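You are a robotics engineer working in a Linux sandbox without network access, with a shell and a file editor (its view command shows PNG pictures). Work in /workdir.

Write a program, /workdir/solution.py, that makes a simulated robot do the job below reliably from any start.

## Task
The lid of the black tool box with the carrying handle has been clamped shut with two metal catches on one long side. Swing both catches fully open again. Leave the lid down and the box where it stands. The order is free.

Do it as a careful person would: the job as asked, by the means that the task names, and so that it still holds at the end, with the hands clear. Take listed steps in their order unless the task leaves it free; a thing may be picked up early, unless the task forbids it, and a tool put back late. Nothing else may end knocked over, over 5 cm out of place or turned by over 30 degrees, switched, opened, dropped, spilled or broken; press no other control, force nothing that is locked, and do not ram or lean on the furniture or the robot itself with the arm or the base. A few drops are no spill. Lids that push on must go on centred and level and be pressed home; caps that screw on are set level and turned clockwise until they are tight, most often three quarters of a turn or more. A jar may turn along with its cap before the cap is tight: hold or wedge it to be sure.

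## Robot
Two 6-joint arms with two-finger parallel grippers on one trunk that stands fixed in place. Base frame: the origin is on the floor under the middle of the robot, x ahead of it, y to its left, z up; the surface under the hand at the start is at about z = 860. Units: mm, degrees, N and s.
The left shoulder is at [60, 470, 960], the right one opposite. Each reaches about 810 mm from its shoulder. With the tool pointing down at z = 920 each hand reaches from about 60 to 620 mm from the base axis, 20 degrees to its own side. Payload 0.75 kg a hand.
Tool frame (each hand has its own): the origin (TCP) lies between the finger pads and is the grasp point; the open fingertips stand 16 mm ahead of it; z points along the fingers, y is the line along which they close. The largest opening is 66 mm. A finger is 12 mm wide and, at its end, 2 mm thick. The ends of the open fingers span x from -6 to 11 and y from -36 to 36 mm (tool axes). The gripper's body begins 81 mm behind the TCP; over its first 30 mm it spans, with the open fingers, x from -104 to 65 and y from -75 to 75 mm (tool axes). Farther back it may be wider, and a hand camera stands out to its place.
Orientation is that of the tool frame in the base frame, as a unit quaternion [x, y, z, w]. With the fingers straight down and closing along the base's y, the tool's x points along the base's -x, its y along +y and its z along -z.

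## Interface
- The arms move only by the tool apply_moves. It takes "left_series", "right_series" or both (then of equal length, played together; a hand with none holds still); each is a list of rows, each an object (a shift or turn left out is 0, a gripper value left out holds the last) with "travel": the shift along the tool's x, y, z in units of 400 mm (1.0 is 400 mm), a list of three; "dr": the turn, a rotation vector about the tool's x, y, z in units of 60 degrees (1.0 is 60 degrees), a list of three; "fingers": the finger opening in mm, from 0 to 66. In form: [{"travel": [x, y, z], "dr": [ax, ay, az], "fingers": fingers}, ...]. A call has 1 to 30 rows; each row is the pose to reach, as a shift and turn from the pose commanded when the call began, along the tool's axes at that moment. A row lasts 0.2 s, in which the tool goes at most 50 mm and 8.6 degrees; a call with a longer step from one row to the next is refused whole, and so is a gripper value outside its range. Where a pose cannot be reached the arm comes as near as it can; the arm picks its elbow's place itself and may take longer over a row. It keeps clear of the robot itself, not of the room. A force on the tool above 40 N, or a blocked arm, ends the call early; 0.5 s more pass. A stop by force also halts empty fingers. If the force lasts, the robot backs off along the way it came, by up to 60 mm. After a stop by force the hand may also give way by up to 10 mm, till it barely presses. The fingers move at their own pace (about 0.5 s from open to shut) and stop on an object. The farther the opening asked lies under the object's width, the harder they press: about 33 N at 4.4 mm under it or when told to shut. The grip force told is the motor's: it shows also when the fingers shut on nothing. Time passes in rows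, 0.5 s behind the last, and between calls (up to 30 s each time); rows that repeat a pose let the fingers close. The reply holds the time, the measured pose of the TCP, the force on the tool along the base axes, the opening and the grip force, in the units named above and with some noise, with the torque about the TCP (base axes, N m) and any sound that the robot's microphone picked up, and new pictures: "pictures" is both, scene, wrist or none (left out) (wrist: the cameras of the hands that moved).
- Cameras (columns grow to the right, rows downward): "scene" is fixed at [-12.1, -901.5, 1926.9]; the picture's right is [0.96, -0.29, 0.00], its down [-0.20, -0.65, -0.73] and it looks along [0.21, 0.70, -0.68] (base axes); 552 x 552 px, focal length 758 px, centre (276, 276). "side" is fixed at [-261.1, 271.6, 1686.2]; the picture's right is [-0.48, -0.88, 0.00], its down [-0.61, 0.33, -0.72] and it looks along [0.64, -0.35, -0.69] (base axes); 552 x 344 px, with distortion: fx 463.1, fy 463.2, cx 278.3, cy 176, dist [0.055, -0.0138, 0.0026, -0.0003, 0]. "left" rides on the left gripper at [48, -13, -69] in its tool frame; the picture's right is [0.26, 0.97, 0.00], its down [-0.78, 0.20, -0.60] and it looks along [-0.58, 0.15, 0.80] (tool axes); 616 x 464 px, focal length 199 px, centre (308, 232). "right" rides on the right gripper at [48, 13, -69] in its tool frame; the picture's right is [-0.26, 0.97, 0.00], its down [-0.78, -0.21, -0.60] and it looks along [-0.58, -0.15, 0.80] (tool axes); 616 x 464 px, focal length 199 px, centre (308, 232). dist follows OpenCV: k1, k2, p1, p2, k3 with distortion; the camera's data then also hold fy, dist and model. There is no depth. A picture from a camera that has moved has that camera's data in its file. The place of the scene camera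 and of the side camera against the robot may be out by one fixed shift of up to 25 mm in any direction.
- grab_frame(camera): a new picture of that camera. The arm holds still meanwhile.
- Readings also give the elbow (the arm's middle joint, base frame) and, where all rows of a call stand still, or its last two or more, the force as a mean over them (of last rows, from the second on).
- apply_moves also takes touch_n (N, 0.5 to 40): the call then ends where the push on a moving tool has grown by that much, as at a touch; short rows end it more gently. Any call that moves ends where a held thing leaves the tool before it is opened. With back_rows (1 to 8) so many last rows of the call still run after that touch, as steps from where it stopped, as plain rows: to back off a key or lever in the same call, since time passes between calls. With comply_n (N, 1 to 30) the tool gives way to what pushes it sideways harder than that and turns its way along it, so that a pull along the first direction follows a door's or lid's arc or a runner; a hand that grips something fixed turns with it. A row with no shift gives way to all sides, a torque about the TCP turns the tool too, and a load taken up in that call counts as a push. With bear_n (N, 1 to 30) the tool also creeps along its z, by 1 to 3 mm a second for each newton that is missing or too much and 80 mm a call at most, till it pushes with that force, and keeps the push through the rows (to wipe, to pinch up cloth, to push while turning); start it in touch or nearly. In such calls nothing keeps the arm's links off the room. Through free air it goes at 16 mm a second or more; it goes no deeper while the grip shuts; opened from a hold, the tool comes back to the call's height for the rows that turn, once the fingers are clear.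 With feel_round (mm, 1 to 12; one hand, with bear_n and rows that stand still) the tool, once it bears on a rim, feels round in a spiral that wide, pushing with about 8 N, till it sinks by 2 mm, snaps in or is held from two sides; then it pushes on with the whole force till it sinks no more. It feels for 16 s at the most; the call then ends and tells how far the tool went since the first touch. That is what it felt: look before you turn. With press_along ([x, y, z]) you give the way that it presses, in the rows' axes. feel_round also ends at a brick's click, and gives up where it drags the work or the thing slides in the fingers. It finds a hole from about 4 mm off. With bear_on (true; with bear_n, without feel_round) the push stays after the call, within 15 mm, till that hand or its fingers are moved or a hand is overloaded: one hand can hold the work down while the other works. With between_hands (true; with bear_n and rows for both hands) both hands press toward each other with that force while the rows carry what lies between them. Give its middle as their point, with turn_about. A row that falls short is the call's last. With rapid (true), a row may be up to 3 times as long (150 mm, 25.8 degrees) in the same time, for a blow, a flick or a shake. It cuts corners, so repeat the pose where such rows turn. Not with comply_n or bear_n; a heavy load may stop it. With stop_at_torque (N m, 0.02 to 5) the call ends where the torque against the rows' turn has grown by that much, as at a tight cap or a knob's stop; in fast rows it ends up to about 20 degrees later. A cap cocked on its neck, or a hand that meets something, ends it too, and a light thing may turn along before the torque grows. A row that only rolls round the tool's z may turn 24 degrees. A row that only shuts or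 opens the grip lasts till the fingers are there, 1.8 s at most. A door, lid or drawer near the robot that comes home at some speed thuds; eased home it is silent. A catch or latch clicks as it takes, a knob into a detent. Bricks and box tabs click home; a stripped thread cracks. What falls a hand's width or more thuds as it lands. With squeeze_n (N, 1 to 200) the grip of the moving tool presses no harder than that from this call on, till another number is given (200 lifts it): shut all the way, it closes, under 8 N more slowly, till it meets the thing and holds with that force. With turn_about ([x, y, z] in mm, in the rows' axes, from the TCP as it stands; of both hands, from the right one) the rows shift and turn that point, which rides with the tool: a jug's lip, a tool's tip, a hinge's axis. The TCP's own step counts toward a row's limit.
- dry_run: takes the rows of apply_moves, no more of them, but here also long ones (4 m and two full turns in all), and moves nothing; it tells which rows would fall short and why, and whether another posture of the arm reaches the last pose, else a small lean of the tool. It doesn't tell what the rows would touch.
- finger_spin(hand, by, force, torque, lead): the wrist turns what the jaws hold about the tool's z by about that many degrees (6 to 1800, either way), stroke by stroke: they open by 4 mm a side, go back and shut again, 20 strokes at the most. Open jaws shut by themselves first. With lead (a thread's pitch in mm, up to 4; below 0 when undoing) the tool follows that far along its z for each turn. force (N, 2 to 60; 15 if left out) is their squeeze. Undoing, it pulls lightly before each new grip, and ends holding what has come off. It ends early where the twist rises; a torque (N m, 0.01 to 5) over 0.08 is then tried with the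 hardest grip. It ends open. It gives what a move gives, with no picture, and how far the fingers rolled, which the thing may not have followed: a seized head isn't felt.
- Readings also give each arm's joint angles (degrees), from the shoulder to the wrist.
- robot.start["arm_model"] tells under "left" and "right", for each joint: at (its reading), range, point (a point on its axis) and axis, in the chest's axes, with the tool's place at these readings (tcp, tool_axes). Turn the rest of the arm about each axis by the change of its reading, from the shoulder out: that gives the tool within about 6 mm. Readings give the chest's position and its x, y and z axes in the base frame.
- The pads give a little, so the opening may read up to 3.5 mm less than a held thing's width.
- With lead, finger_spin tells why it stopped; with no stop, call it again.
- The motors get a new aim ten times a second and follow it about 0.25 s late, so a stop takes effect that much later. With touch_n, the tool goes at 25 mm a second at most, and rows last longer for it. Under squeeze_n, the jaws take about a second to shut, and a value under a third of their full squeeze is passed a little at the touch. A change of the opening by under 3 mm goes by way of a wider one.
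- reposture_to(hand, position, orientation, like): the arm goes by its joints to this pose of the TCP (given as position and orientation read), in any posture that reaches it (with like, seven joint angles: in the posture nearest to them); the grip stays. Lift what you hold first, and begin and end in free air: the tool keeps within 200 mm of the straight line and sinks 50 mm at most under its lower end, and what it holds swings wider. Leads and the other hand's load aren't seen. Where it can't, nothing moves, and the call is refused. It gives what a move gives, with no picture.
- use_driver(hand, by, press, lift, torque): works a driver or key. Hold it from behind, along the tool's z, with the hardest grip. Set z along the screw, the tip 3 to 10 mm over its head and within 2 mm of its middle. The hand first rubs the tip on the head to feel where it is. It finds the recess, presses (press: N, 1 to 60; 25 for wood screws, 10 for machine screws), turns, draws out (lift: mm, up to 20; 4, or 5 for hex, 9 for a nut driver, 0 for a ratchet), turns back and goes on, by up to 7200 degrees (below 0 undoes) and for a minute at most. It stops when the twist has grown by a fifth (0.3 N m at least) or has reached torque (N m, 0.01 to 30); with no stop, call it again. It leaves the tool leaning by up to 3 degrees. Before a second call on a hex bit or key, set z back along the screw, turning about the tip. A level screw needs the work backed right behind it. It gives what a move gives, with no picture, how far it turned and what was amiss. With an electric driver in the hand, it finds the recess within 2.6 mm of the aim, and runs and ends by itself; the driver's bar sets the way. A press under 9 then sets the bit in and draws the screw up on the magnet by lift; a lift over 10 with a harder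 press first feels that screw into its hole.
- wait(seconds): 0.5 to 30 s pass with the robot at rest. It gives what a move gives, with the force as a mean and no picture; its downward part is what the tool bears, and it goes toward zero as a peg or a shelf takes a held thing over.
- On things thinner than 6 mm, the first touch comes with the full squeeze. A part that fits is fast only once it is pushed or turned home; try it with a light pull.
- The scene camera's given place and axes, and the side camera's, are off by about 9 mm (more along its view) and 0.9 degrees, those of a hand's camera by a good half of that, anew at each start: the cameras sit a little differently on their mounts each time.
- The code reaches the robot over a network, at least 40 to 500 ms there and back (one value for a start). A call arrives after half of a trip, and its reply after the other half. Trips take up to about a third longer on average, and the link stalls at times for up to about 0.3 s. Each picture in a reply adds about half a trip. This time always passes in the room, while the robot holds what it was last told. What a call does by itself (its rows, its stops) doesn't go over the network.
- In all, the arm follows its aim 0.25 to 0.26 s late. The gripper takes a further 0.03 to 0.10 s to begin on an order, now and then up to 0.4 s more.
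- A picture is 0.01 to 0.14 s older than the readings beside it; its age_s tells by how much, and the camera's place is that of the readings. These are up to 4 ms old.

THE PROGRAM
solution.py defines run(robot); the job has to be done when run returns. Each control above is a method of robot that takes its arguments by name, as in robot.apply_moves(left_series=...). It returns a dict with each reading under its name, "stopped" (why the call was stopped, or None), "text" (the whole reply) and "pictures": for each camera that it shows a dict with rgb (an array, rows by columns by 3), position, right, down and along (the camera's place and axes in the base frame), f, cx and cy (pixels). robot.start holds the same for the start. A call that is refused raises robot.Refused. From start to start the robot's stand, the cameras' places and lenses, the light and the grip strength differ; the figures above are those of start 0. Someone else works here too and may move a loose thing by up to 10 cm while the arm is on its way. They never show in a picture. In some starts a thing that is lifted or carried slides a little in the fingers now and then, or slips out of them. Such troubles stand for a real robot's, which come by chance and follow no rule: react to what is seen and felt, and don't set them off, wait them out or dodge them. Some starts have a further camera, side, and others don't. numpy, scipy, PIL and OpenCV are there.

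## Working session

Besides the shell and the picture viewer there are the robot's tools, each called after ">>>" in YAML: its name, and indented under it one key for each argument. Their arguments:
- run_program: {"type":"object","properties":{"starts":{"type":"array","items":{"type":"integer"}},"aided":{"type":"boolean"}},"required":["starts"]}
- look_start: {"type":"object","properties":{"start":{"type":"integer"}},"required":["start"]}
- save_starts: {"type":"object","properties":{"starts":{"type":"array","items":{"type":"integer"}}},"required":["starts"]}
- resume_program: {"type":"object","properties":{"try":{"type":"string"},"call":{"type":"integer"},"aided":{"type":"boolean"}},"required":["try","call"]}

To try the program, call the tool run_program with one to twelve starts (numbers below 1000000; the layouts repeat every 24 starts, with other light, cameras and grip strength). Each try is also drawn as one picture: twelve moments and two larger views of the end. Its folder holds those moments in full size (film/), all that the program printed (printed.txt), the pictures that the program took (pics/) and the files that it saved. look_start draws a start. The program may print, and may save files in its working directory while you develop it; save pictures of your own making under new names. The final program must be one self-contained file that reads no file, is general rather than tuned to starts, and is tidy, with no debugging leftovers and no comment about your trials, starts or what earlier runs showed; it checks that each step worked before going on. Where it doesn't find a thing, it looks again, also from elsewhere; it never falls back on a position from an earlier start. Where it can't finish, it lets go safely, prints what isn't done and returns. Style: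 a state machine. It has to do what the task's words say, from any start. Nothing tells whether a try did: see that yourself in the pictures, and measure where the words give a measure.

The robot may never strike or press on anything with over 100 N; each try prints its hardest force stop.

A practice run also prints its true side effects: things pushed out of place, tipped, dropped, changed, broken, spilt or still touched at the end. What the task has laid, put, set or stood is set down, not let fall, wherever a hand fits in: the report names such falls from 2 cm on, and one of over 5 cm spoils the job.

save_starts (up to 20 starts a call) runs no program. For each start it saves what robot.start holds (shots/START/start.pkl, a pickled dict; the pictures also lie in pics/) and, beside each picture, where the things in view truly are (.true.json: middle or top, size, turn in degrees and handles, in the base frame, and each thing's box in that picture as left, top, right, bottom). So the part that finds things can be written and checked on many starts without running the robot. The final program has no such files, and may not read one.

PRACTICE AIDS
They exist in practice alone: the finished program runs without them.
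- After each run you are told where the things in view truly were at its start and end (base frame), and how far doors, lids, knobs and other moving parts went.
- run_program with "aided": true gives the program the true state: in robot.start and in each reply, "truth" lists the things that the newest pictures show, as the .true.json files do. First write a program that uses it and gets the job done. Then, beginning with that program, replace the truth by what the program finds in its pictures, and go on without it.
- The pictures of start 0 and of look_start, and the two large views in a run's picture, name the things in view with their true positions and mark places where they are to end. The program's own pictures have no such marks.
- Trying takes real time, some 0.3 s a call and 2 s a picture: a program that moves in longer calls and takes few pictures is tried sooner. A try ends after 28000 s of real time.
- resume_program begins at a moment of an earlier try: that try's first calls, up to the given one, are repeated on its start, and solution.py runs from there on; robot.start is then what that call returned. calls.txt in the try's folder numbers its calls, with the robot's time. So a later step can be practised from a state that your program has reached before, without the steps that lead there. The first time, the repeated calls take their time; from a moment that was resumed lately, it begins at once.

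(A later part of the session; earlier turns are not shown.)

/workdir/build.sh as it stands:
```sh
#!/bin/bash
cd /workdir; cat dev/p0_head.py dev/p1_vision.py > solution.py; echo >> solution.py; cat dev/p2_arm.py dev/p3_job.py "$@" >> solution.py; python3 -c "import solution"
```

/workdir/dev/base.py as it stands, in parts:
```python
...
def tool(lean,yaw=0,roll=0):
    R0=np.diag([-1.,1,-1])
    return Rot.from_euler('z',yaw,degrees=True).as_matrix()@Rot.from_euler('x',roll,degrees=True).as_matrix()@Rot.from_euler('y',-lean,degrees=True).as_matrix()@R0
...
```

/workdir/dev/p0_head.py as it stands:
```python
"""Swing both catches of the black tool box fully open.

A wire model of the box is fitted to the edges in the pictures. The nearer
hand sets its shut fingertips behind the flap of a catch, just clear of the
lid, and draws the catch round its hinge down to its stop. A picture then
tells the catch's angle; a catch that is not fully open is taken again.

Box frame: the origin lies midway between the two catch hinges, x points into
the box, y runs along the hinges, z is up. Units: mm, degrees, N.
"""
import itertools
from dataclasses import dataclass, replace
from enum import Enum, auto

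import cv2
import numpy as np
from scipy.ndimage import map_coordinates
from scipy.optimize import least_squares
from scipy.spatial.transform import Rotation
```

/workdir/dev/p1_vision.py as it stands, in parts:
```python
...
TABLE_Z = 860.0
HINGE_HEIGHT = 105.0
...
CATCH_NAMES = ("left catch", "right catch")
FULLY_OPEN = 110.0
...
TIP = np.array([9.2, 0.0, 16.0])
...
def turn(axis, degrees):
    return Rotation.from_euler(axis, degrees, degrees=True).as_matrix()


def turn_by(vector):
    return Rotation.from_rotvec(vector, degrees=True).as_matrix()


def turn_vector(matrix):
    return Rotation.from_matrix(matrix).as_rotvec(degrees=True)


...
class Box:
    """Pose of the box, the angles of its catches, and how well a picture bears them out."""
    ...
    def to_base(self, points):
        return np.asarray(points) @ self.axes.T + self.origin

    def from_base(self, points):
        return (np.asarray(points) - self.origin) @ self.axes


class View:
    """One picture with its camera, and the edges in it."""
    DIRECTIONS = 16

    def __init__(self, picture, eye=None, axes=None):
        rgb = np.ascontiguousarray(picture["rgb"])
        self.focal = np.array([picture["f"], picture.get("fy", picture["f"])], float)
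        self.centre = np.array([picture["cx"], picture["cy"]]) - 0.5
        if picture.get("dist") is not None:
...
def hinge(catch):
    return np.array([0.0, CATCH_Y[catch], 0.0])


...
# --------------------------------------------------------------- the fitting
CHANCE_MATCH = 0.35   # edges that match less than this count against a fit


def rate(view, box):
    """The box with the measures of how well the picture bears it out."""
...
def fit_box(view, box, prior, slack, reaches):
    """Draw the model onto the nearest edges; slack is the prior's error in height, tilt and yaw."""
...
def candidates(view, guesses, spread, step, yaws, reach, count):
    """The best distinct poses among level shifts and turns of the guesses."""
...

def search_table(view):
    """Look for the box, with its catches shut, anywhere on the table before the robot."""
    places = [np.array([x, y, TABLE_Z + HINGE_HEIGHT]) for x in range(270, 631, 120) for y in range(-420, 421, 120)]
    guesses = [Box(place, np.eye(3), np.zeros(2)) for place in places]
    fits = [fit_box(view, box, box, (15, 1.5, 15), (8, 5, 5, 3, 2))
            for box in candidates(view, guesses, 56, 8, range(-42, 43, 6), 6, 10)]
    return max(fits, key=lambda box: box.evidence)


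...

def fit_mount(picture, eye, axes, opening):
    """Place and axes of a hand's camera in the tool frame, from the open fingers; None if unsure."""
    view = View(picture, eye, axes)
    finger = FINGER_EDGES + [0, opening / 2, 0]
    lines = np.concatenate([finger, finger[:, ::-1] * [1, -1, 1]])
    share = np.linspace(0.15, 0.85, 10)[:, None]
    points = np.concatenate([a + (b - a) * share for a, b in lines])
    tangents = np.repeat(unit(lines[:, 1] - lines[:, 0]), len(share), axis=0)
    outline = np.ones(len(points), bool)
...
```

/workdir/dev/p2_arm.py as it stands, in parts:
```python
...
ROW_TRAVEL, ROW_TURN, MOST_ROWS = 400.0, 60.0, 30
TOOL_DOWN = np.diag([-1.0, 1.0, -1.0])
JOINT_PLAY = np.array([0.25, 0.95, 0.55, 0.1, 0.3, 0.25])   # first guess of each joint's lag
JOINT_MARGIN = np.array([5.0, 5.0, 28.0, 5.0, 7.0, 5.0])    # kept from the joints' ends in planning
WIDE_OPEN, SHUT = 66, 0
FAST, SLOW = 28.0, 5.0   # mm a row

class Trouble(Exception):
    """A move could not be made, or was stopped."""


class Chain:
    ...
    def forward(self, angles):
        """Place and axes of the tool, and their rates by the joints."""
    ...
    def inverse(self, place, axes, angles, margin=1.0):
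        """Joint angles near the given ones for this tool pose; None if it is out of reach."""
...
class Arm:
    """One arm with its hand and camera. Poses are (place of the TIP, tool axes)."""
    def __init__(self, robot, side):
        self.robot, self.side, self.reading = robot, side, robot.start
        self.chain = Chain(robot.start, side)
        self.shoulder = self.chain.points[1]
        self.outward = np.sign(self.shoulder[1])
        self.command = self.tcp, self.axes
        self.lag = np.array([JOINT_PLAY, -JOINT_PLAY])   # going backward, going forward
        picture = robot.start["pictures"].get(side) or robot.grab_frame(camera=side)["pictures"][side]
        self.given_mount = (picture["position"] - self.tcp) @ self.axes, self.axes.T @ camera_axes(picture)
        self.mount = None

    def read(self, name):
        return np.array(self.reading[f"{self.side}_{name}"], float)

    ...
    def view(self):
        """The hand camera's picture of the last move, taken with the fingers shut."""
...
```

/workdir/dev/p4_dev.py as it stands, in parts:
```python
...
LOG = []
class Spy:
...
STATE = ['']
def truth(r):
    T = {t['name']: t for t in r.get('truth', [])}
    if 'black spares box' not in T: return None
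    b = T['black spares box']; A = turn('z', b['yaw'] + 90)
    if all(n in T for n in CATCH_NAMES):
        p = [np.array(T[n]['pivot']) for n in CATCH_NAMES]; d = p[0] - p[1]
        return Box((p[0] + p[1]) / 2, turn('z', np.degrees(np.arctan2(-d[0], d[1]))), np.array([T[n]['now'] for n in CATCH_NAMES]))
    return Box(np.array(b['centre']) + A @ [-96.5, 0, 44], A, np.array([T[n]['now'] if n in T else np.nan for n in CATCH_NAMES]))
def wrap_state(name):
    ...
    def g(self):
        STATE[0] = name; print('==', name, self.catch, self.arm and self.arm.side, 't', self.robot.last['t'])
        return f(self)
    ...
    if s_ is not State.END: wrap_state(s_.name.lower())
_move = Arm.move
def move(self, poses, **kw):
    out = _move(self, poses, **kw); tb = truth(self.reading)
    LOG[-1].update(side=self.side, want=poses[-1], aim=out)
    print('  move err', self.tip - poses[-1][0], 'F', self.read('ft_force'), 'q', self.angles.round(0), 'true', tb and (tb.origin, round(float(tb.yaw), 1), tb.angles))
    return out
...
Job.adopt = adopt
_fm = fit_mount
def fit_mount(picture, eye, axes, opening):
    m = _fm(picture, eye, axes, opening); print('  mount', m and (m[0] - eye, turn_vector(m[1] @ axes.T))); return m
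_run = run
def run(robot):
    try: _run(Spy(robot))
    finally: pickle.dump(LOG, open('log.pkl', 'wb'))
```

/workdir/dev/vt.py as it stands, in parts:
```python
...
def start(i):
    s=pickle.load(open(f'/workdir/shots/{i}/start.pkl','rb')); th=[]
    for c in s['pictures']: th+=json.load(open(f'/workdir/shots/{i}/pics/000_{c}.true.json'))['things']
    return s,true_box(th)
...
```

View /workdir/v/z.jpg

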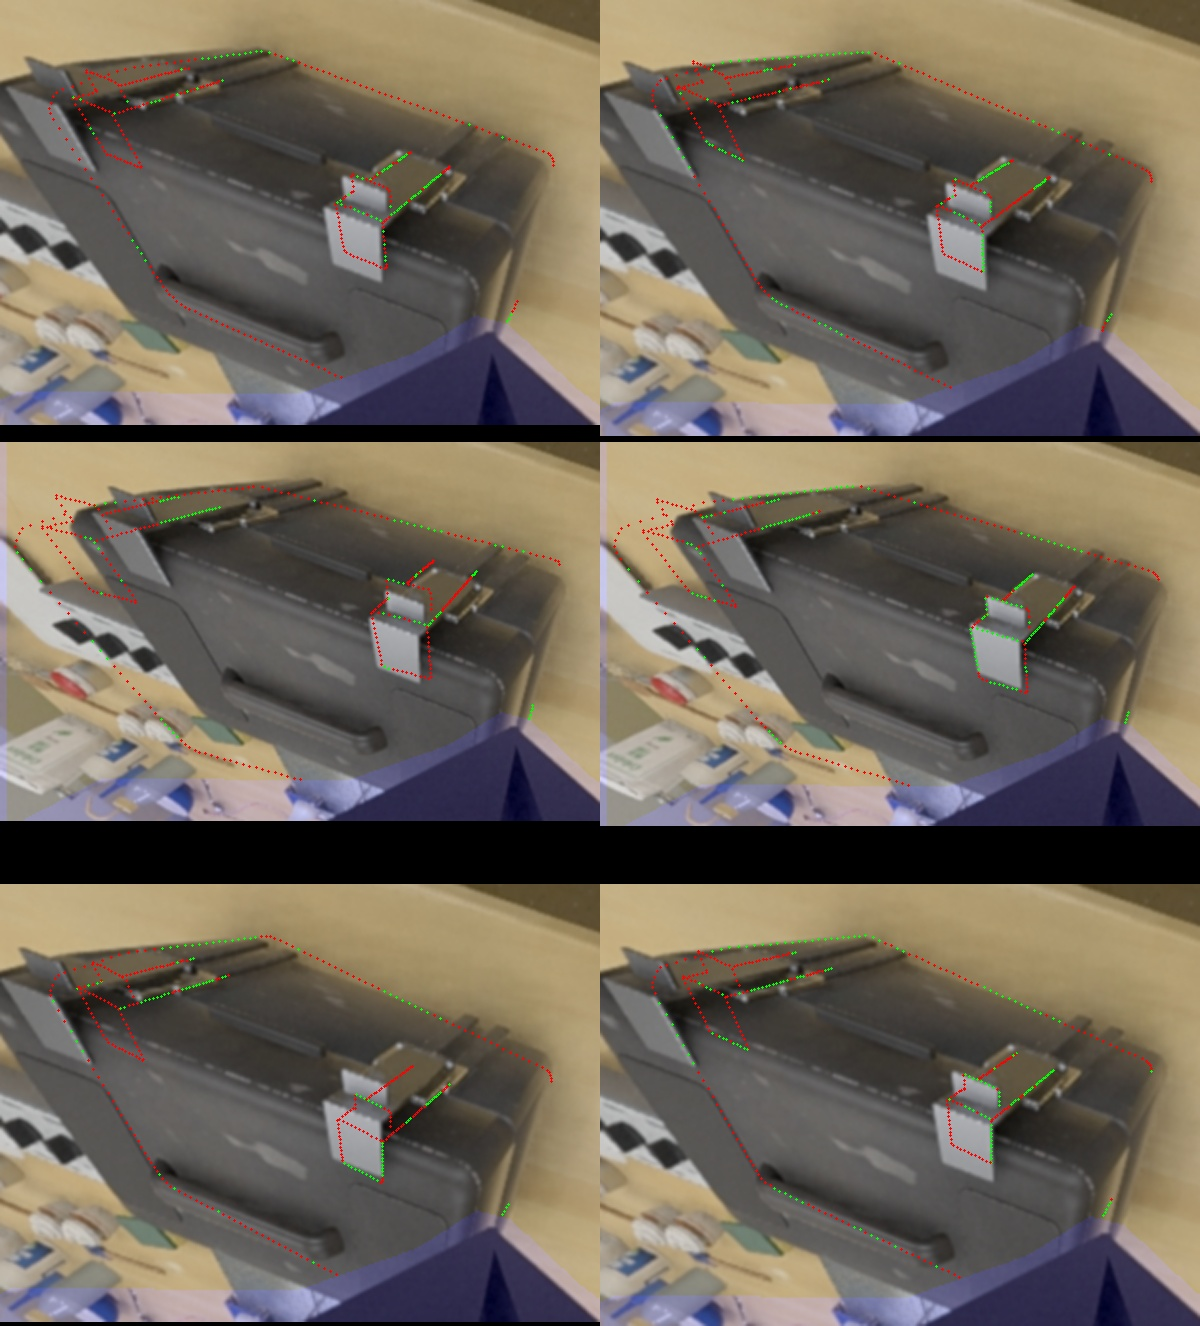

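```bash
cd /workdir/dev && python3 - <<'E'
s=open('p1_vision.py').read()
def between(a,b,new):
    global s
    i=s.index(a); j=s.index(b,i); s=s[:i]+new+s[j:]
between('def search_table','def fit_mount','''def likeliest(boxes):
    return max(boxes, key=lambda box: box.evidence)


def read_angles(view, box):
    """Try every angle of each catch and keep the one that the picture shows, if it shows one."""
    for catch in range(2):
        trials = [rate(view, replace(box, angles=np.where(np.arange(2) == catch, angle, box.angles)))
                  for angle in np.arange(0, FULLY_OPEN + 1, 2.0)]
        box = likeliest([box] + [trial for trial in trials if trial.catch_match[catch] > FAIR_MATCH])
    return box


def search_table(view, angles):
    """Look for the box in a fixed camera's picture, anywhere on the table before the robot."""
    guesses = [standing_box(x, y, 0, angles) for x in range(270, 511, 120) for y in range(-420, 421, 120)]
    return likeliest(fit_box(view, box, box, (15, 1.5, 15), (8, 5, 5, 3, 2))
                     for box in candidates(view, guesses, 56, 8, range(-42, 43, 6), 6, 12))


def search_near(view, guess):
    """Look for the box in a hand's picture, up to about 14 cm from the guess."""
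    slack = (15, 4, 30)
    best = rate(view, guess)
    for spread, step, yaws, reach in ((140, 10, range(-30, 31, 6), 12), (24, 4, range(-4, 5, 2), 6)):
        levels = [replace(best, origin=best.origin + [0, 0, 1.2 * step * k]) for k in range(-2, 3)]
        fits = [fit_box(view, box, guess, slack, (16, 16, 12, 12, 8, 8, 5, 3, 2))
                for level in levels for box in candidates(view, [level], spread, step, yaws, reach, 4)]
        best = fit_box(view, read_angles(view, likeliest([best] + fits)), guess, slack, (5, 3, 3, 2, 2))
    return best


def follow(view, guess):
    """Fit the box in a hand's picture, up to about 1 cm from the guess."""
    slack = (4, 0.7, 1.5)
    fits = [fit_box(view, box, guess, slack, reaches)
            for box in [guess] + candidates(view, [guess], 12, 1.5, (-1.5, 0, 1.5), 4, 5)
            for reaches in ((14, 10, 8, 6, 4, 3, 2), (6, 4, 3, 2))]
    return fit_box(view, read_angles(view, likeliest(fits)), guess, slack, (4, 3, 2, 2))


''')
s=s.replace('''CHANCE_MATCH = 0.35   # edges that match less than this count against a fit
''','''CHANCE_MATCH = 0.35   # edges that match less than this count against a fit
FAIR_MATCH = 0.5      # a part whose edges match more than this counts as seen
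''')
s=s.replace('''class View:''','''def standing_box(x, y, yaw, angles):
    return Box(np.array([x, y, TABLE_Z + HINGE_HEIGHT]), turn("z", yaw), angles)


class View:''',1)
open('p1_vision.py','w').write(s)

s=open('p2_arm.py').read()
between('JOINT_PLAY','JOINT_MARGIN','''JOINT_PLAY = np.array([0.15, 0.87, 0.55, 0.15, 0.28, 0.25])   # how far friction holds each joint back
PLAY_GROWTH = np.array([0, 0.0135, 0, 0, 0, 0])               # more, for each degree the arm leans out
''')
s=s.replace("5.0, 7.0, 5.0])    # kept","5.0, 7.0, 5.0])      # kept")
s=s.replace("FAST, SLOW = 28.0, 5.0   # mm a row","FAST, STEADY, SLOW = 28.0, 10.0, 5.0   # mm a row")
s=s.replace("        self.lag = np.array([JOINT_PLAY, -JOINT_PLAY])   # going backward, going forward\n","        self.sag = np.zeros(6)    # the joints' offsets from their aims, beyond their play\n        self.skew = np.eye(3)     # how the error of the hand's readings turns what its camera sees\n")
s=s[:s.index('    def move(self')]+'''    def move(self, poses, pace=FAST, touching=False, fingers=None, picture=False):
        """Go through the poses in straight lines, each joint's aim leading by its lag."""
        path = self._joint_path(poses, pace)
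        aims, ways = self._aims(path)
        rows = self._rows(aims + aims[-1:] * (1 if fingers is None else 4))
        for first in range(0, len(rows), MOST_ROWS):
            self._play(rows[first:first + MOST_ROWS], fingers, picture and first + MOST_ROWS >= len(rows))
        if not touching:
            miss = self._angles_of(self.tcp, self.axes) - path[-1]
            self.sag = np.clip(self.sag + miss * (abs(ways) > 0.8), -2.5, 2.5)

    def _angles_of(self, place, axes):
        angles = self.chain.inverse(place, axes, self.angles, margin=-5.0)
        return self.angles if angles is None else angles

    def _joint_path(self, poses, pace):
        """Joint angles along the way, a row apart, slowing down toward the end."""
        path = [self._angles_of(self.tcp, self.axes)]
        for leg, ((tip0, axes0), (tip1, axes1)) in enumerate(zip([(self.tip, self.axes), *poses], poses), 1):
            twist = turn_vector(axes1 @ axes0.T)
            steps = max(np.linalg.norm(tip1 - tip0) / pace, np.linalg.norm(twist) / 4)
            if leg < len(poses):
                shares = np.linspace(0, 1, int(steps) + 2)
            else:
                shares = np.sin(np.linspace(0, np.pi / 2, int(steps * np.pi / 2) + 3))
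            for share in shares[1:]:
                axes = turn_by(share * twist) @ axes0
                path.append(self.chain.inverse(tip0 + share * (tip1 - tip0) - axes @ TIP, axes, path[-1]))
                if path[-1] is None:
                    raise Trouble(f"the {self.side} hand's way is out of reach")
        return path

    def _aims(self, path):
        """Joint aims that make the joints follow the path, and each joint's last run one way."""
        lead = self._angles_of(*self.command) - path[0]
        aims, ways = [], np.zeros(6)
        for here, there in zip(path, path[1:]):
            step = there - here
            ways = np.where(ways * step < 0, step, ways + step)
            play = JOINT_PLAY + PLAY_GROWTH * there
            lead = np.where(abs(ways) > 0.05, np.sign(ways) * play - self.sag, lead)
            if not aims:
                aims.append(here + lead)
            aims.append(there + lead)
        return [np.clip(aim, self.chain.low + 1, self.chain.high - 1) for aim in aims], ways

    def _rows(self, aims):
        """Tool poses for the aims, with more between them where a step is too long for a row."""
        poses = [self.command] + [self.chain.forward(aim)[:2] for aim in aims]
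        rows = []
        for (place0, axes0), (place1, axes1) in zip(poses, poses[1:]):
            shift, twist = place1 - place0, turn_vector(axes1 @ axes0.T)
            steps = int(max(np.linalg.norm(shift) / 45, np.linalg.norm(twist) / 8)) + 1
            rows += [(place0 + share * shift, turn_by(share * twist) @ axes0)
                     for share in np.arange(1, steps + 1) / steps]
        return rows

    def _play(self, poses, fingers, picture):
        place, axes = self.command
        grip = {} if fingers is None else {"fingers": fingers}
        rows = [{"travel": ((to - place) @ axes / ROW_TRAVEL).tolist(),
                 "dr": (turn_vector(axes.T @ to_axes) / ROW_TURN).tolist(), **grip} for to, to_axes in poses]
        try:
            self.reading = self.robot.apply_moves(**{f"{self.side}_series": rows},
                                                  pictures="wrist" if picture else "none")
        except self.robot.Refused as refusal:
            raise Trouble(f"a move was refused: {refusal}") from refusal
        self.command = poses[-1]
        if self.reading["stopped"] or np.linalg.norm(self.tcp - poses[-1][0]) > 45:
            self.command = self.tcp, self.axes
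            raise Trouble(f"the {self.side} hand stopped: {self.reading['stopped'] or 'short of its aim'}")


'''
s=s.replace('"""A move could not be made, or was stopped."""','"""A step did not work."""')
open('p2_arm.py','w').write(s)
E
cat > p3_job.py <<'E'
# ------------------------------------------------------------------- the job
# Places of a waiting tip: x, y outward from its shoulder, z. The later ones give other views.
RESTS = np.array([[290.0, 0.0, 1140.0], [330.0, 50.0, 1170.0], [250.0, -40.0, 1150.0], [230.0, 110.0, 1160.0]])
# Places of the tip for looking at a catch, from its hinge; y is toward the arm's own side.
LOOKOUTS = np.array([[-70.0, 70.0, 170.0], [-100.0, 40.0, 190.0], [-85.0, 100.0, 155.0]])
LOOKOUT_LEAN = 18.0
# The hands scan the table round these places if the fixed cameras do not lead to the box.
SCAN_PLACES = [(380.0, y) for y in (0.0, 240.0, -240.0)]
LEAST_EVIDENCE = 60.0
CLEAR_HEIGHT = 125.0   # over the hinges: above the carrying handle
HOVER = 20.0           # over the place where the tip goes in
# The tip's way round a hinge: bearing from upright, radius, forward lean of the tool.
# It begins a little under the lid's top and ends a little past the catch's stop.
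ARC = np.array([[-27.0, 80.2, 5.0], [-21.0, 77.4, 5.0], [10.0, 76.0, 7.0],
                [80.0, 61.0, 22.0], [117.0, 58.0, 25.0]])
FLAP_LEAD = 27.0       # the tip goes in this many degrees behind the catch's angle
MIDWAY = 60.0          # bearing at which the stroke pauses for a look
MIDWAY_ANGLE = 72.0    # where the catch should be by then
DEEPER = 1.0           # each further stroke runs this much nearer to the hinge
OPEN_ENOUGH = 105.0
MOST_ROLL = 28.0
MOST_STROKES, MOST_SETBACKS = 5, 12


class State(Enum):
    PARK = auto()
    FIND = auto()
    CHOOSE = auto()
    INSPECT = auto()
    ALIGN = auto()
    HOOK = auto()
    DRAW = auto()
    PRESS = auto()
    WITHDRAW = auto()
    RECOVER = auto()
    FINISH = auto()
    END = auto()


def heading(vector):
    return np.degrees(np.arctan2(vector[1], vector[0]))


class Job:
    def __init__(self, robot):
        self.robot = robot
        self.arms = [Arm(robot, side) for side in ("left", "right")]
        self.arm = None       # the arm at work
        self.catch = None     # the catch in hand
        self.box = None       # level pose of the box, in terms of the working arm's readings
        self.leads = []       # places where the box may be, still to be looked at
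        self.bearing = 0.0    # where the tip is on its way round the hinge
        self.roll = 0.0       # how far the tool is rolled inward for reach
        self.opened = [False, False]
        self.strokes = [0, 0]
        self.setbacks = 0

    def run(self):
        steps = {State.PARK: self.park, State.FIND: self.find, State.CHOOSE: self.choose,
                 State.INSPECT: self.inspect, State.ALIGN: self.align, State.HOOK: self.hook,
                 State.DRAW: self.draw, State.PRESS: self.press, State.WITHDRAW: self.withdraw,
                 State.RECOVER: self.recover, State.FINISH: self.finish}
        state = State.PARK
        while state is not State.END:
            try:
                state = steps[state]()
            except Trouble as trouble:
                print(f"{state.name}: {trouble}")
                self.setbacks += 1
                state = State.RECOVER if self.setbacks < MOST_SETBACKS else State.FINISH

    # ---------------------------------------------------------------- states
    def park(self):
        """Take both hands aside and measure how each camera sits against its fingers."""
        for arm in self.arms:
            if arm.mount is None:
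                self.rest(arm, RESTS[self.setbacks % len(RESTS)], fingers=WIDE_OPEN, picture=True)
                arm.mount = fit_mount(arm.reading["pictures"][arm.side], *arm.given_mount, arm.read("gripper_width"))
            if arm.mount is None:
                raise Trouble(f"the {arm.side} camera does not show its fingers clearly")
        return State.FIND

    def find(self):
        """Take the next place where the box may be, first those that the fixed cameras show."""
        if not self.leads:
            angles = np.zeros(2) if self.box is None else self.box.angles
            cameras = ["scene"] + ["side"] * ("side" in self.robot.start["pictures"])
            fits = [search_table(View(self.robot.grab_frame(camera=name)["pictures"][name]), angles)
                    for name in cameras]
            self.leads = [standing_box(*fit.origin[:2], fit.yaw, angles)
                          for fit in sorted(fits, key=lambda fit: -fit.evidence) if fit.evidence > LEAST_EVIDENCE]
            self.leads += [standing_box(x, y, 0, angles) for x, y in SCAN_PLACES]
        self.box = self.leads.pop(0)
        return State.CHOOSE

    def choose(self):
        """Take a catch that is not open yet, and the arm for it."""
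        waiting = [catch for catch in range(2) if not self.opened[catch] and self.strokes[catch] < MOST_STROKES]
        if not waiting:
            return State.FINISH
        self.catch = waiting[0]
        arm = self.nearer_arm()
        if self.arm not in (None, arm):
            self.rest(self.arm, RESTS[0])
        self.arm = arm
        return State.INSPECT

    def inspect(self):
        """Look at the box from in front and above, and read the angles of its catches."""
        point = LOOKOUTS[self.setbacks % len(LOOKOUTS)] * [1, self.arm.outward, 1]
        roll = max(self.least_roll(point, LOOKOUT_LEAN), 16)
        self.arm.move([self.pose(point, LOOKOUT_LEAN, roll)], fingers=SHUT, picture=True)
        angles = self.look(search_near).angles
        self.leads = []
        self.opened = [was and angle > FULLY_OPEN - 20 for was, angle in zip(self.opened, angles)]
        self.opened[self.catch] = angles[self.catch] >= OPEN_ENOUGH
        if self.opened[self.catch] or self.strokes[self.catch] >= MOST_STROKES or self.nearer_arm() is not self.arm:
            return State.CHOOSE
        return State.ALIGN

    def align(self):
        """Bring the tip over the place behind the flap."""
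        self.bearing = self.box.angles[self.catch] - FLAP_LEAD
        entry, lean = self.arc(self.bearing)
        above = np.array([entry[0], 0, CLEAR_HEIGHT])
        self.roll = self.least_roll(above, lean)
        was_read, was_seen = self.arm.tip, self.box.from_base(self.arm.tip)
        self.arm.move([self.pose(above, lean, self.roll)], picture=True)
        seen = self.look(follow)
        # The way just gone, as read and as seen, tells the box's yaw without the error of the wrist's readings.
        error = heading(self.arm.tip - was_read) - heading(seen.from_base(self.arm.tip) - was_seen) - seen.yaw
        self.adopt(seen, seen.yaw + np.clip((error + 180) % 360 - 180, -7, 7))
        hover = entry + [0, 0, HOVER]
        for _ in range(3):
            self.arm.move([self.pose(hover, lean, self.roll)], STEADY, picture=True)
            self.look(follow)
            if np.all(abs(self.tip_from_hinge() - hover) < [6, 6, 12]):
                return State.HOOK
        raise Trouble("the fingertips do not settle over the catch")

    def hook(self):
        """Lower the tip behind the flap; at a shut catch it just touches the lid."""
        entry, lean = self.arc(self.bearing)
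        self.arm.move([self.pose(entry, lean, self.roll)], SLOW, touching=True, picture=True)
        self.look(follow)
        if np.any(abs(self.tip_from_hinge() - entry) > [6, 7, 6]):
            raise Trouble("the fingertips are not behind the flap")
        return State.DRAW if self.bearing < MIDWAY - 15 else State.PRESS

    def draw(self):
        """Draw the catch off the lid and well over, and see that it came along."""
        self.stroke(MIDWAY, self.roll, picture=True)
        self.box.angles[self.catch] = MIDWAY_ANGLE
        try:
            if self.look(follow).angles[self.catch] < MIDWAY - 10:
                raise Trouble(f"the {CATCH_NAMES[self.catch]} did not come along")
        except Trouble:
            self.strokes[self.catch] += 1
            raise
        return State.PRESS

    def press(self):
        """Push the catch on down, lightly against its stop."""
        end = ARC[-1, 0]
        self.stroke(end, self.least_roll(*self.arc(end)))
        self.strokes[self.catch] += 1
        self.box.angles[self.catch] = FULLY_OPEN
        return State.WITHDRAW

    def withdraw(self):
        self.lift()
        return State.INSPECT

    def recover(self):
        """Get clear of the box and begin again with finding it."""
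        self.lift()
        return State.PARK

    def finish(self):
        try:
            if self.arm is not None:
                self.lift()
                self.rest(self.arm, RESTS[0], fingers=WIDE_OPEN)
        except Trouble as trouble:
            print(f"The hand could not be taken aside: {trouble}")
        for name, opened in zip(CATCH_NAMES, self.opened):
            print(f"The {name} is fully open." if opened else f"NOT DONE: the {name} was not seen fully open.")
        return State.END

    # ---------------------------------------------------------------- moving
    def nearer_arm(self):
        place = self.box.to_base(hinge(self.catch))
        return min(self.arms, key=lambda arm: np.linalg.norm(place - arm.shoulder) - 25 * (arm is self.arm))

    def rest(self, arm, place, **options):
        arm.move([(place * [1, arm.outward, 1] + [0, arm.shoulder[1], 0], TOOL_DOWN)], **options)

    def lift(self):
        rise = 0 if self.arm is None else CLEAR_HEIGHT - self.tip_from_hinge()[2]
        if rise > 5:
            self.arm.move([(self.arm.tip + [0, 0, rise], self.arm.axes)], 2 * STEADY)

    def arc(self, bearing):
        """The tip's place from the hinge and the tool's lean, at this bearing."""
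        radius, lean = (np.interp(bearing, ARC[:, 0], ARC[:, column]) for column in (1, 2))
        return turn("y", -bearing) @ [0, 0, radius - DEEPER * self.strokes[self.catch]], lean

    def stroke(self, bearing, roll, **options):
        steps = int((bearing - self.bearing) / 5.2) + 2
        way = np.linspace((self.bearing, self.roll), (bearing, roll), steps)[1:]
        self.arm.move([self.pose(*self.arc(at), rolled) for at, rolled in way], STEADY, touching=True, **options)
        self.bearing, self.roll = bearing, roll

    def pose(self, point, lean, roll):
        """Tip at a point given from the hinge. The tool leans forward and rolls inward; excess roll adds to the lean."""
        lean += max(roll - MOST_ROLL, 0)
        axes = turn("x", -self.arm.outward * min(roll, MOST_ROLL)) @ turn("y", -lean) @ TOOL_DOWN
        return self.box.to_base(point + hinge(self.catch)), self.box.axes @ axes

    def least_roll(self, point, lean):
        for roll in range(8, 57, 4):
            if self.arm.reaches(*self.pose(point, lean, roll)):
                return roll
        raise Trouble(f"the {CATCH_NAMES[self.catch]} is out of reach")

    # --------------------------------------------------------------- looking
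    def tip_from_hinge(self):
        return self.box.from_base(self.arm.tip) - hinge(self.catch)

    def look(self, search):
        """Update the box from the working hand's newest picture, and return it as seen."""
        skew, tip = self.arm.skew, self.arm.tip
        guess = Box(tip + skew @ (self.box.origin - tip), skew @ self.box.axes, self.box.angles)
        seen = search(self.arm.view(), guess)
        if seen.evidence < 2 * LEAST_EVIDENCE or min(seen.body_match, seen.catch_match[self.catch]) < FAIR_MATCH:
            raise Trouble(f"the {CATCH_NAMES[self.catch]} is not where it was expected")
        self.adopt(seen, self.box.yaw + seen.yaw - guess.yaw)
        return seen

    def adopt(self, seen, yaw):
        """Set the box level, at this yaw, so that it lies against the tip as it was seen."""
        axes, tip = turn("z", yaw), self.arm.tip
        self.arm.skew = seen.axes @ axes.T
        self.box = Box(tip - axes @ seen.from_base(tip), axes, seen.angles.copy())


def run(robot):
    Job(robot).run()
E
python3 - <<'E'
s=open('p4_dev.py').read()
i=s.index('_move = Arm.move'); j=s.index('_fm = fit_mount')
s=s[:i]+'''def f1(a): return '(' + ' '.join('%.1f' % x for x in np.ravel(a)) + ')'
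def f0(a): return '(' + ' '.join('%.0f' % x for x in np.ravel(a)) + ')'
_move = Arm.move
def move(self, poses, *a, **kw):
    try: _move(self, poses, *a, **kw)
    finally:
        tb = truth(self.reading); LOG[-1].update(side=self.side, want=poses[-1], sag=self.sag.copy())
        print('%2d %-8s' % (len(LOG) - 1, STATE[0]), self.side[0], 'err', f1(self.tip - poses[-1][0]), 'F', f0(self.read('ft_force')), 'sag', f1(self.sag[1:3]), 'true', tb and f1([*tb.origin[:2], tb.yaw, *tb.angles]))
Arm.move = move
_look = Job.look
def look(self, search, *a):
    def spy(view, guess):
        seen = search(view, guess); tb = truth(self.arm.reading); tip = seen.from_base(self.arm.tip)
        LOG[-1].update(seen=dict(seen.__dict__, angles=seen.angles.copy()), guess=dict(guess.__dict__, angles=guess.angles.copy()), mount=self.arm.mount, catch=self.catch, side=self.arm.side, roll=self.roll)
        print('      tip', f1(tip - hinge(self.catch)), 'jump', f1(tip - guess.from_base(self.arm.tip)), 'rot', f1(turn_vector(seen.axes @ (tb.axes.T if tb else np.eye(3)))), 'yaw %.1f' % self.box.yaw, 'ang', f1(seen.angles), 'ev %.0f m %.2f %.2f' % (seen.evidence, seen.body_match, seen.catch_match[self.catch]))
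        return seen
    return _look(self, spy, *a)
Job.look = look
'''+s[j:]
s=s.replace("; print('==', name, self.catch, self.arm and self.arm.side, 't', self.robot.last['t'])","")
s=s.replace("m and (m[0] - eye, turn_vector(m[1] @ axes.T))","m and f1([m[0] - eye, turn_vector(m[1] @ axes.T)])")
s=s.replace('''    try: _run(Spy(robot))
    finally: pickle.dump(LOG, open('log.pkl', 'wb'))''','''    import contextlib
    try:
        with open('out.txt', 'w') as f, contextlib.redirect_stdout(f): _run(Spy(robot))
    finally:
        pickle.dump(LOG, open('log.pkl', 'wb'))
        for l in open('out.txt'):
            if l[0].isupper() and 'is fully open' not in l: print(l, end='')''')
open('p4_dev.py','w').write(s)
E
cd .. && ./build.sh dev/p4_dev.py
```

```text
(no output)
```

>>> run_program:
  starts: [6,5,4]
  aided: true

```text
start 6: the program ran to its end; ended at 96 s after 21 calls; force stops 0; side effects: none; picture: runs/008_start6/film.png
truly, at the start (base frame, mm): left catch middle [356.0, 184.0, 1012.0], turned to -0.0 degrees (shut 0.0, open 110.0); right catch middle [356.0, 16.0, 1012.0], turned to -0.0 degrees (shut 0.0, open 110.0); black spares box lid middle [449.0, 100.0, 1026.0], turned to -0.0 degrees (shut 0.0, open 105.0); black spares box middle [450.0, 100.0, 921.0], turned -90.0 degrees; belt speed switch middle [647.0, -451.0, 920.0], turned to -45.0 degrees (shut -45.0, open 45.0); lower belt switch middle [647.0, -390.0, 920.0], turned to 0.0 degrees (shut -50.0, open 50.0); upper belt switch middle [647.0, -329.0, 920.0], turned to 0.0 degrees (shut -50.0, open 50.0)
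truly, at the end (base frame, mm): left catch middle [309.0, 184.0, 951.0], turned to 110.0 degrees (shut 0.0, open 110.0); right catch middle [307.0, 16.0, 951.0], turned to 110.0 degrees (shut 0.0, open 110.0); belt speed switch middle [647.0, -451.0, 920.0], turned to -45.0 degrees (shut -45.0, open 45.0); black spares box lid middle [449.0, 99.0, 1026.0], turned to -0.0 degrees (shut 0.0, open 105.0); lower belt switch middle [647.0, -390.0, 920.0], turned to 0.0 degrees (shut -50.0, open 50.0); upper belt switch middle [647.0, -329.0, 920.0], turned to 0.0 degrees (shut -50.0, open 50.0)
truly, parts that move: left catch turns from 0 (shut) to 110 (open) degrees: -0 at the start, -0 to 110 on the way, 110 at the end; right catch turns from 0 (shut) to 110 (open) degrees: -0 at the start, -0 to 110 on the way, 110 at the end; black spares box lid turns from 0 (shut) to 105 (open) degrees: -0 at the start, -0 to -0 on the way, -0 at the end; belt speed switch turns from -45 (shut) to 45 (open) degrees: -45 at the start, -45 to -45 on the way, -45 at the end; lower belt switch turns from -50 (shut) to 50 (open) degrees: 0 at the start, 0 to 0 on the way, 0 at the end; upper belt switch turns from -50 (shut) to 50 (open) degrees: 0 at the start, 0 to 0 on the way, 0 at the end; upright clamp handle slides from 0 (shut) to -43 (open) mm: 0 at the start, 0 to 0 on the way, 0 at the end; upright clamp screw turns from 0 (shut) to 3700 (open) degrees: 7.3 at the start, 7.3 to 7.3 on the way, 7.3 at the end

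start 5: the program ran to its end; ended at 101 s after 21 calls; force stops 0; side effects: none; picture: runs/008_start5/film.png
truly, at the start (base frame, mm): left catch middle [406.0, 184.0, 1012.0], turned to -0.0 degrees (shut 0.0, open 110.0); right catch middle [406.0, 16.0, 1012.0], turned to -0.0 degrees (shut 0.0, open 110.0); black spares box lid middle [499.0, 100.0, 1026.0], turned to -0.0 degrees (shut 0.0, open 105.0); black spares box middle [500.0, 100.0, 921.0], turned -90.0 degrees
truly, at the end (base frame, mm): left catch middle [356.0, 187.0, 951.0], turned to 110.0 degrees (shut 0.0, open 110.0); right catch middle [352.0, 19.0, 951.0], turned to 110.0 degrees (shut 0.0, open 110.0); black spares box lid middle [495.0, 100.0, 1026.0], turned to -0.0 degrees (shut 0.0, open 105.0)
truly, parts that move: left catch turns from 0 (shut) to 110 (open) degrees: -0 at the start, -0 to 110 on the way, 110 at the end; right catch turns from 0 (shut) to 110 (open) degrees: -0 at the start, -0 to 110 on the way, 110 at the end; black spares box lid turns from 0 (shut) to 105 (open) degrees: -0 at the start, -0 to -0 on the way, -0 at the end; upright clamp handle slides from 0 (shut) to -43 (open) mm: 0 at the start, 0 to 0 on the way, 0 at the end; upright clamp screw turns from 0 (shut) to 3700 (open) degrees: 7.3 at the start, 7.3 to 7.3 on the way, 7.3 at the end; upright clamp pad slides from -58 (shut) to 42 (open) mm: 0.1 at the start, 0.1 to 0.1 on the way, 0.1 at the end

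start 4: the program ran to its end; ended at 106 s after 22 calls; force stops 0; side effects: none; picture: runs/008_start4/film.png
truly, at the start (base frame, mm): left catch middle [406.0, 134.0, 1012.0], turned to -0.0 degrees (shut 0.0, open 110.0); right catch middle [406.0, -34.0, 1012.0], turned to -0.0 degrees (shut 0.0, open 110.0); black spares box lid middle [499.0, 50.0, 1026.0], turned to -0.0 degrees (shut 0.0, open 105.0); black spares box middle [500.0, 50.0, 921.0], turned -90.0 degrees
truly, at the end (base frame, mm): left catch middle [358.0, 134.0, 951.0], turned to 110.0 degrees (shut 0.0, open 110.0); right catch middle [358.0, -34.0, 951.0], turned to 110.0 degrees (shut 0.0, open 110.0)
truly, parts that move: left catch turns from 0 (shut) to 110 (open) degrees: -0 at the start, -0 to 110 on the way, 110 at the end; right catch turns from 0 (shut) to 110 (open) degrees: -0 at the start, -0 to 110 on the way, 110 at the end; black spares box lid turns from 0 (shut) to 105 (open) degrees: -0 at the start, -0 to -0 on the way, -0 at the end; upright clamp handle slides from 0 (shut) to -43 (open) mm: 0 at the start, 0 to 0 on the way, 0 at the end; upright clamp screw turns from 0 (shut) to 3700 (open) degrees: 7.3 at the start, 7.3 to 7.3 on the way, 7.3 at the end; upright clamp pad slides from -58 (shut) to 42 (open) mm: 0.1 at the start, 0.1 to 0.1 on the way, 0.1 at the end; upper belt switch turns from -50 (shut) to 50 (open) degrees: 0 at the start, 0 to 0 on the way, 0 at the end
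```

```bash
cd /workdir; cat runs/008_start5/out.txt runs/008_start4/out.txt; grep -A1 -E 'hook|draw|press' runs/008_start6/out.txt
```

```text
 1 park     l err (0.7 1.6 -2.7) F (10 -1 10) sag (0.0 0.4) true None
  mount (2.0 -1.1 -5.4 1.6 0.2 0.6)
 2 park     r err (0.2 -0.2 -1.6) F (10 2 10) sag (0.0 0.1) true None
  mount (-4.0 -7.0 5.0 -0.9 -0.0 -0.0)
 5 inspect  l err (-4.3 -4.8 2.5) F (-9 8 -8) sag (0.1 -0.2) true (403.0 100.0 -0.0 -0.0 -0.0)
      tip (-41.6 60.8 170.8) jump (32.6 -4.5 -1.7) rot (-4.0 4.3 1.2) yaw 0.2 ang (0.0 0.0) ev 471 m 0.75 0.79
 6 align    l err (0.4 -3.5 -4.9) F (-18 13 -12) sag (1.1 -0.8) true (403.0 100.0 -0.0 -0.0 -0.0)
      tip (36.9 -2.6 117.5) jump (0.2 0.9 -2.6) rot (-3.5 4.2 1.2) yaw 1.4 ang (0.0 0.0) ev 390 m 0.73 0.87
 7 align    l err (-2.2 -0.5 -0.2) F (19 -15 9) sag (0.6 0.0) true (403.0 100.0 -0.0 -0.0 -0.0)
      tip (33.6 -1.3 92.5) jump (-0.6 -0.8 1.2) rot (-3.8 3.4 3.2) yaw 0.9 ang (0.0 0.0) ev 396 m 0.78 0.71
 8 hook     l err (0.3 -0.7 2.0) F (13 -11 6) sag (0.6 0.0) true (404.0 100.0 -0.0 -0.0 -0.0)
      tip (36.9 0.1 73.3) jump (0.2 0.9 -0.1) rot (-3.8 3.9 2.3) yaw 2.9 ang (0.0 0.0) ev 330 m 0.84 0.81
 9 draw     l err (-0.9 -0.5 0.8) F (12 -11 4) sag (0.6 0.0) true (403.0 100.0 -0.0 74.8 -0.0)
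      tip (-57.3 -6.2 33.4) jump (0.1 -5.7 -0.1) rot (-3.4 5.0 3.4) yaw 2.0 ang (77.7 0.0) ev 346 m 0.74 0.78
10 press    l err (-1.4 -1.7 1.4) F (0 -3 7) sag (0.6 0.0) true (403.0 100.0 -0.0 109.0 -0.0)
11 withdraw l err (1.1 1.8 3.5) F (-7 7 -8) sag (0.6 -0.0) true (403.0 100.0 -0.0 109.4 -0.0)
12 inspect  l err (-3.4 0.9 4.6) F (-2 -1 -9) sag (-0.3 -0.0) true (403.0 100.0 -0.0 109.4 -0.0)
      tip (-77.2 72.0 177.1) jump (-3.9 1.0 2.4) rot (-3.9 4.4 0.9) yaw 3.1 ang (106.3 0.0) ev 440 m 0.77 0.90
13 inspect  l err (1.1 -2.2 -5.1) F (-8 15 -12) sag (0.5 -0.2) true (403.0 100.0 -0.0 109.4 -0.0)
      tip (-68.3 63.9 165.0) jump (0.6 -3.9 0.1) rot (-3.0 4.7 1.4) yaw 0.7 ang (109.4 0.0) ev 435 m 0.86 0.83
14 align    l err (1.4 -2.0 -4.7) F (-23 19 -14) sag (1.7 -1.6) true (403.0 100.0 -0.0 109.4 -0.0)
      tip (38.0 0.7 115.0) jump (0.2 2.6 -5.3) rot (-3.3 4.5 0.1) yaw 1.1 ang (109.4 0.0) ev 289 m 0.95 0.82
15 align    l err (-0.7 1.8 1.3) F (24 -21 11) sag (0.9 -0.4) true (403.0 100.0 -0.0 109.4 -0.0)
      tip (36.0 1.9 92.2) jump (0.3 0.1 -0.6) rot (-3.6 4.7 1.1) yaw -0.0 ang (109.4 0.0) ev 300 m 0.99 0.86
16 hook     l err (1.1 1.7 2.0) F (22 -20 10) sag (0.9 -0.4) true (403.0 100.0 -0.0 109.5 -0.0)
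      tip (37.0 2.3 73.6) jump (-0.5 0.7 0.2) rot (-3.6 4.6 1.4) yaw 1.0 ang (109.4 0.0) ev 300 m 0.98 0.81
17 draw     l err (0.6 1.3 0.2) F (11 -16 3) sag (0.9 -0.4) true (399.5 102.0 -1.0 110.0 73.2)
      tip (-52.5 -5.2 38.4) jump (3.4 -6.5 5.5) rot (-2.9 4.5 2.3) yaw 1.2 ang (110.8 73.7) ev 404 m 0.84 0.84
18 press    l err (-0.9 -0.2 4.8) F (-9 17 0) sag (0.9 -0.4) true (399.5 102.0 -1.0 110.0 110.0)
19 withdraw l err (0.7 0.9 -0.1) F (-10 21 -13) sag (0.7 0.1) true (399.5 102.0 -1.0 110.0 110.0)
20 inspect  l err (-1.6 1.4 0.3) F (9 -16 11) sag (0.4 0.3) true (399.5 102.0 -1.0 110.0 110.0)
      tip (-71.3 71.1 171.0) jump (0.3 -0.3 0.7) rot (-2.8 4.8 1.0) yaw 1.1 ang (110.6 111.0) ev 441 m 0.89 0.87
21 finish   l err (0.2 -0.1 2.8) F (-9 -1 -11) sag (0.4 0.3) true None
The left catch is fully open.
The right catch is fully open.
 1 park     l err (-1.1 0.8 -1.8) F (8 -1 5) sag (0.0 0.3) true (403.0 50.0 -0.0 -0.0 -0.0)
  mount (-2.5 3.7 -1.2 1.3 0.1 -0.1)
 2 park     r err (-0.4 -3.1 -1.8) F (-9 2 -13) sag (0.0 0.0) true None
  mount (-3.7 1.0 -5.3 -1.1 0.0 -0.2)
 5 inspect  l err (-3.5 -5.7 0.4) F (-4 6 -5) sag (0.2 0.0) true (403.0 50.0 -0.0 -0.0 -0.0)
      tip (-61.8 53.8 172.4) jump (11.7 -10.4 2.0) rot (0.9 1.5 -2.9) yaw -0.6 ang (0.0 0.0) ev 446 m 0.83 0.75
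 6 align    l err (-0.2 -0.0 -5.6) F (-24 18 -17) sag (0.7 0.2) true (403.0 50.0 -0.0 -0.0 -0.0)
      tip (33.8 -5.1 117.0) jump (-2.3 -5.0 -2.4) rot (0.2 1.7 -2.9) yaw -2.9 ang (0.0 0.0) ev 492 m 0.85 0.89
 7 align    l err (0.2 -0.3 2.5) F (22 -18 11) sag (0.8 -0.4) true (403.0 50.0 -0.0 -0.0 -0.0)
      tip (36.5 -0.2 94.2) jump (-0.0 0.0 0.1) rot (0.1 1.8 -2.7) yaw -0.0 ang (0.0 0.0) ev 319 m 0.82 0.90
 8 hook     l err (0.5 0.2 1.9) F (20 -17 10) sag (0.8 -0.4) true (403.0 50.0 -0.0 -0.0 -0.0)
      tip (36.8 0.3 73.7) jump (-0.2 0.1 0.4) rot (0.0 1.9 -2.7) yaw 0.2 ang (0.0 0.0) ev 299 m 0.97 0.83
 9 draw     l err (-1.7 0.8 -0.3) F (11 -13 3) sag (0.8 -0.4) true (403.0 50.0 -0.0 76.9 -0.0)
      tip (-59.7 -2.1 33.8) jump (-1.5 -2.9 1.4) rot (1.1 1.7 -2.1) yaw 0.2 ang (78.8 1.7) ev 367 m 0.87 0.83
10 press    l err (-2.2 -0.2 4.2) F (-3 0 12) sag (0.8 -0.4) true (403.0 50.0 -0.0 110.0 -0.0)
11 withdraw l err (0.3 1.5 0.5) F (-9 13 -10) sag (0.8 0.1) true (403.5 50.0 0.3 110.0 -0.0)
12 inspect  l err (-2.7 0.3 3.0) F (10 -10 9) sag (0.2 0.2) true (403.5 50.0 0.3 110.0 -0.0)
      tip (-73.0 71.7 172.7) jump (-0.3 1.4 -0.3) rot (0.9 1.7 -3.4) yaw 0.8 ang (105.8 0.9) ev 431 m 0.82 0.88
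13 choose   l err (-0.0 1.7 0.9) F (-10 -1 -13) sag (0.2 0.2) true None
14 inspect  r err (-11.8 9.9 -0.2) F (-9 -15 -13) sag (0.2 -0.2) true (403.5 50.0 0.3 110.0 -0.0)
      tip (-81.7 -45.9 168.9) jump (0.1 14.2 -0.9) rot (1.5 2.4 -2.0) yaw -0.2 ang (110.4 0.7) ev 353 m 0.82 0.72
15 align    r err (0.1 -0.7 -6.5) F (-24 -22 -17) sag (0.4 0.6) true (403.5 50.0 0.3 110.0 -0.0)
      tip (36.4 -5.1 115.3) jump (0.8 -4.4 -3.3) rot (1.4 2.9 -1.5) yaw -1.7 ang (114.7 0.5) ev 465 m 0.90 0.91
16 align    r err (0.1 1.3 2.0) F (26 24 14) sag (0.7 -0.2) true (403.5 50.0 0.3 110.0 -0.0)
      tip (36.0 1.2 94.1) jump (0.5 -0.1 0.4) rot (1.7 2.6 -1.6) yaw 0.3 ang (112.6 0.0) ev 497 m 0.90 0.92
17 hook     r err (-0.8 -0.2 1.8) F (11 10 1) sag (0.7 -0.2) true (403.5 50.0 0.3 110.0 -0.0)
      tip (34.5 -0.4 73.4) jump (-0.2 -0.1 0.0) rot (1.7 2.6 -1.8) yaw 0.1 ang (114.8 0.0) ev 468 m 0.82 0.89
18 draw     r err (-2.1 -0.5 -0.7) F (13 18 4) sag (0.7 -0.2) true (403.0 50.0 -0.0 110.0 77.9)
      tip (-59.5 0.8 38.3) jump (-0.9 1.3 6.4) rot (2.0 2.0 -2.5) yaw -0.0 ang (109.7 76.4) ev 465 m 0.70 0.89
19 press    r err (-3.5 2.1 7.9) F (-12 -20 2) sag (0.7 -0.2) true (403.0 50.0 -0.0 110.0 110.0)
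20 withdraw r err (2.5 -3.4 2.3) F (-11 -22 -14) sag (0.3 -0.0) true (403.0 50.0 -0.0 110.0 110.0)
21 inspect  r err (-0.4 0.4 -1.3) F (11 16 10) sag (0.5 -0.0) true (403.0 50.0 -0.0 110.0 110.0)
      tip (-73.9 -67.1 170.0) jump (-3.5 2.5 1.3) rot (2.7 2.6 -1.2) yaw -1.0 ang (110.4 107.4) ev 374 m 0.78 0.89
22 finish   r err (-0.3 -3.2 1.4) F (-8 1 -9) sag (0.5 -0.0) true None
The left catch is fully open.
The right catch is fully open.
 8 hook     l err (-1.2 -1.4 2.1) F (13 -12 7) sag (0.5 0.3) true (354.0 100.0 -0.0 -0.0 -0.0)
      tip (34.7 -1.7 73.7) jump (-0.5 -0.3 0.2) rot (-0.7 -1.9 3.3) yaw 0.4 ang (0.0 0.7) ev 392 m 0.88 0.87
 9 draw     l err (-0.4 -0.9 1.8) F (10 -12 3) sag (0.5 0.3) true (353.0 100.0 -0.0 72.8 -0.0)
      tip (-53.8 0.3 32.1) jump (3.1 1.2 -2.3) rot (-2.3 -1.8 2.1) yaw 0.5 ang (73.6 0.0) ev 303 m 0.87 0.88
10 press    l err (-0.6 -3.1 5.6) F (-2 -3 16) sag (0.5 0.3) true (355.0 99.0 -0.0 110.0 -0.0)
11 withdraw l err (2.4 3.6 5.0) F (-5 11 -8) sag (0.5 -0.0) true (355.0 99.0 -0.0 110.0 -0.0)
12 inspect  l err (-3.0 -1.6 3.0) F (2 -3 -2) sag (0.0 -0.0) true (355.0 99.0 -0.0 110.0 -0.0)
--
16 hook     l err (0.9 0.6 1.3) F (18 -21 9) sag (0.9 -0.1) true (355.0 99.0 -0.0 110.0 -0.0)
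      tip (35.7 0.5 74.0) jump (-0.5 -0.1 1.1) rot (-1.5 -1.2 3.0) yaw 1.1 ang (110.9 0.0) ev 311 m 0.98 0.85
17 draw     l err (-0.0 1.1 1.7) F (8 -16 2) sag (0.9 -0.1) true (353.0 100.0 -0.7 110.0 71.7)
      tip (-50.9 0.4 34.1) jump (5.7 -0.7 -0.3) rot (-2.3 -1.1 2.1) yaw 0.5 ang (113.3 72.0) ev 399 m 0.81 0.89
18 press    l err (-2.3 -0.6 6.3) F (-8 17 2) sag (0.9 -0.1) true (353.0 100.0 -0.7 110.0 110.0)
19 withdraw l err (-0.0 0.2 0.5) F (-6 21 -11) sag (0.5 0.3) true (353.0 100.0 -0.7 110.0 110.0)
20 inspect  l err (-1.6 0.5 0.6) F (5 -11 4) sag (0.3 0.5) true (353.0 100.0 -0.7 110.0 110.0)
```

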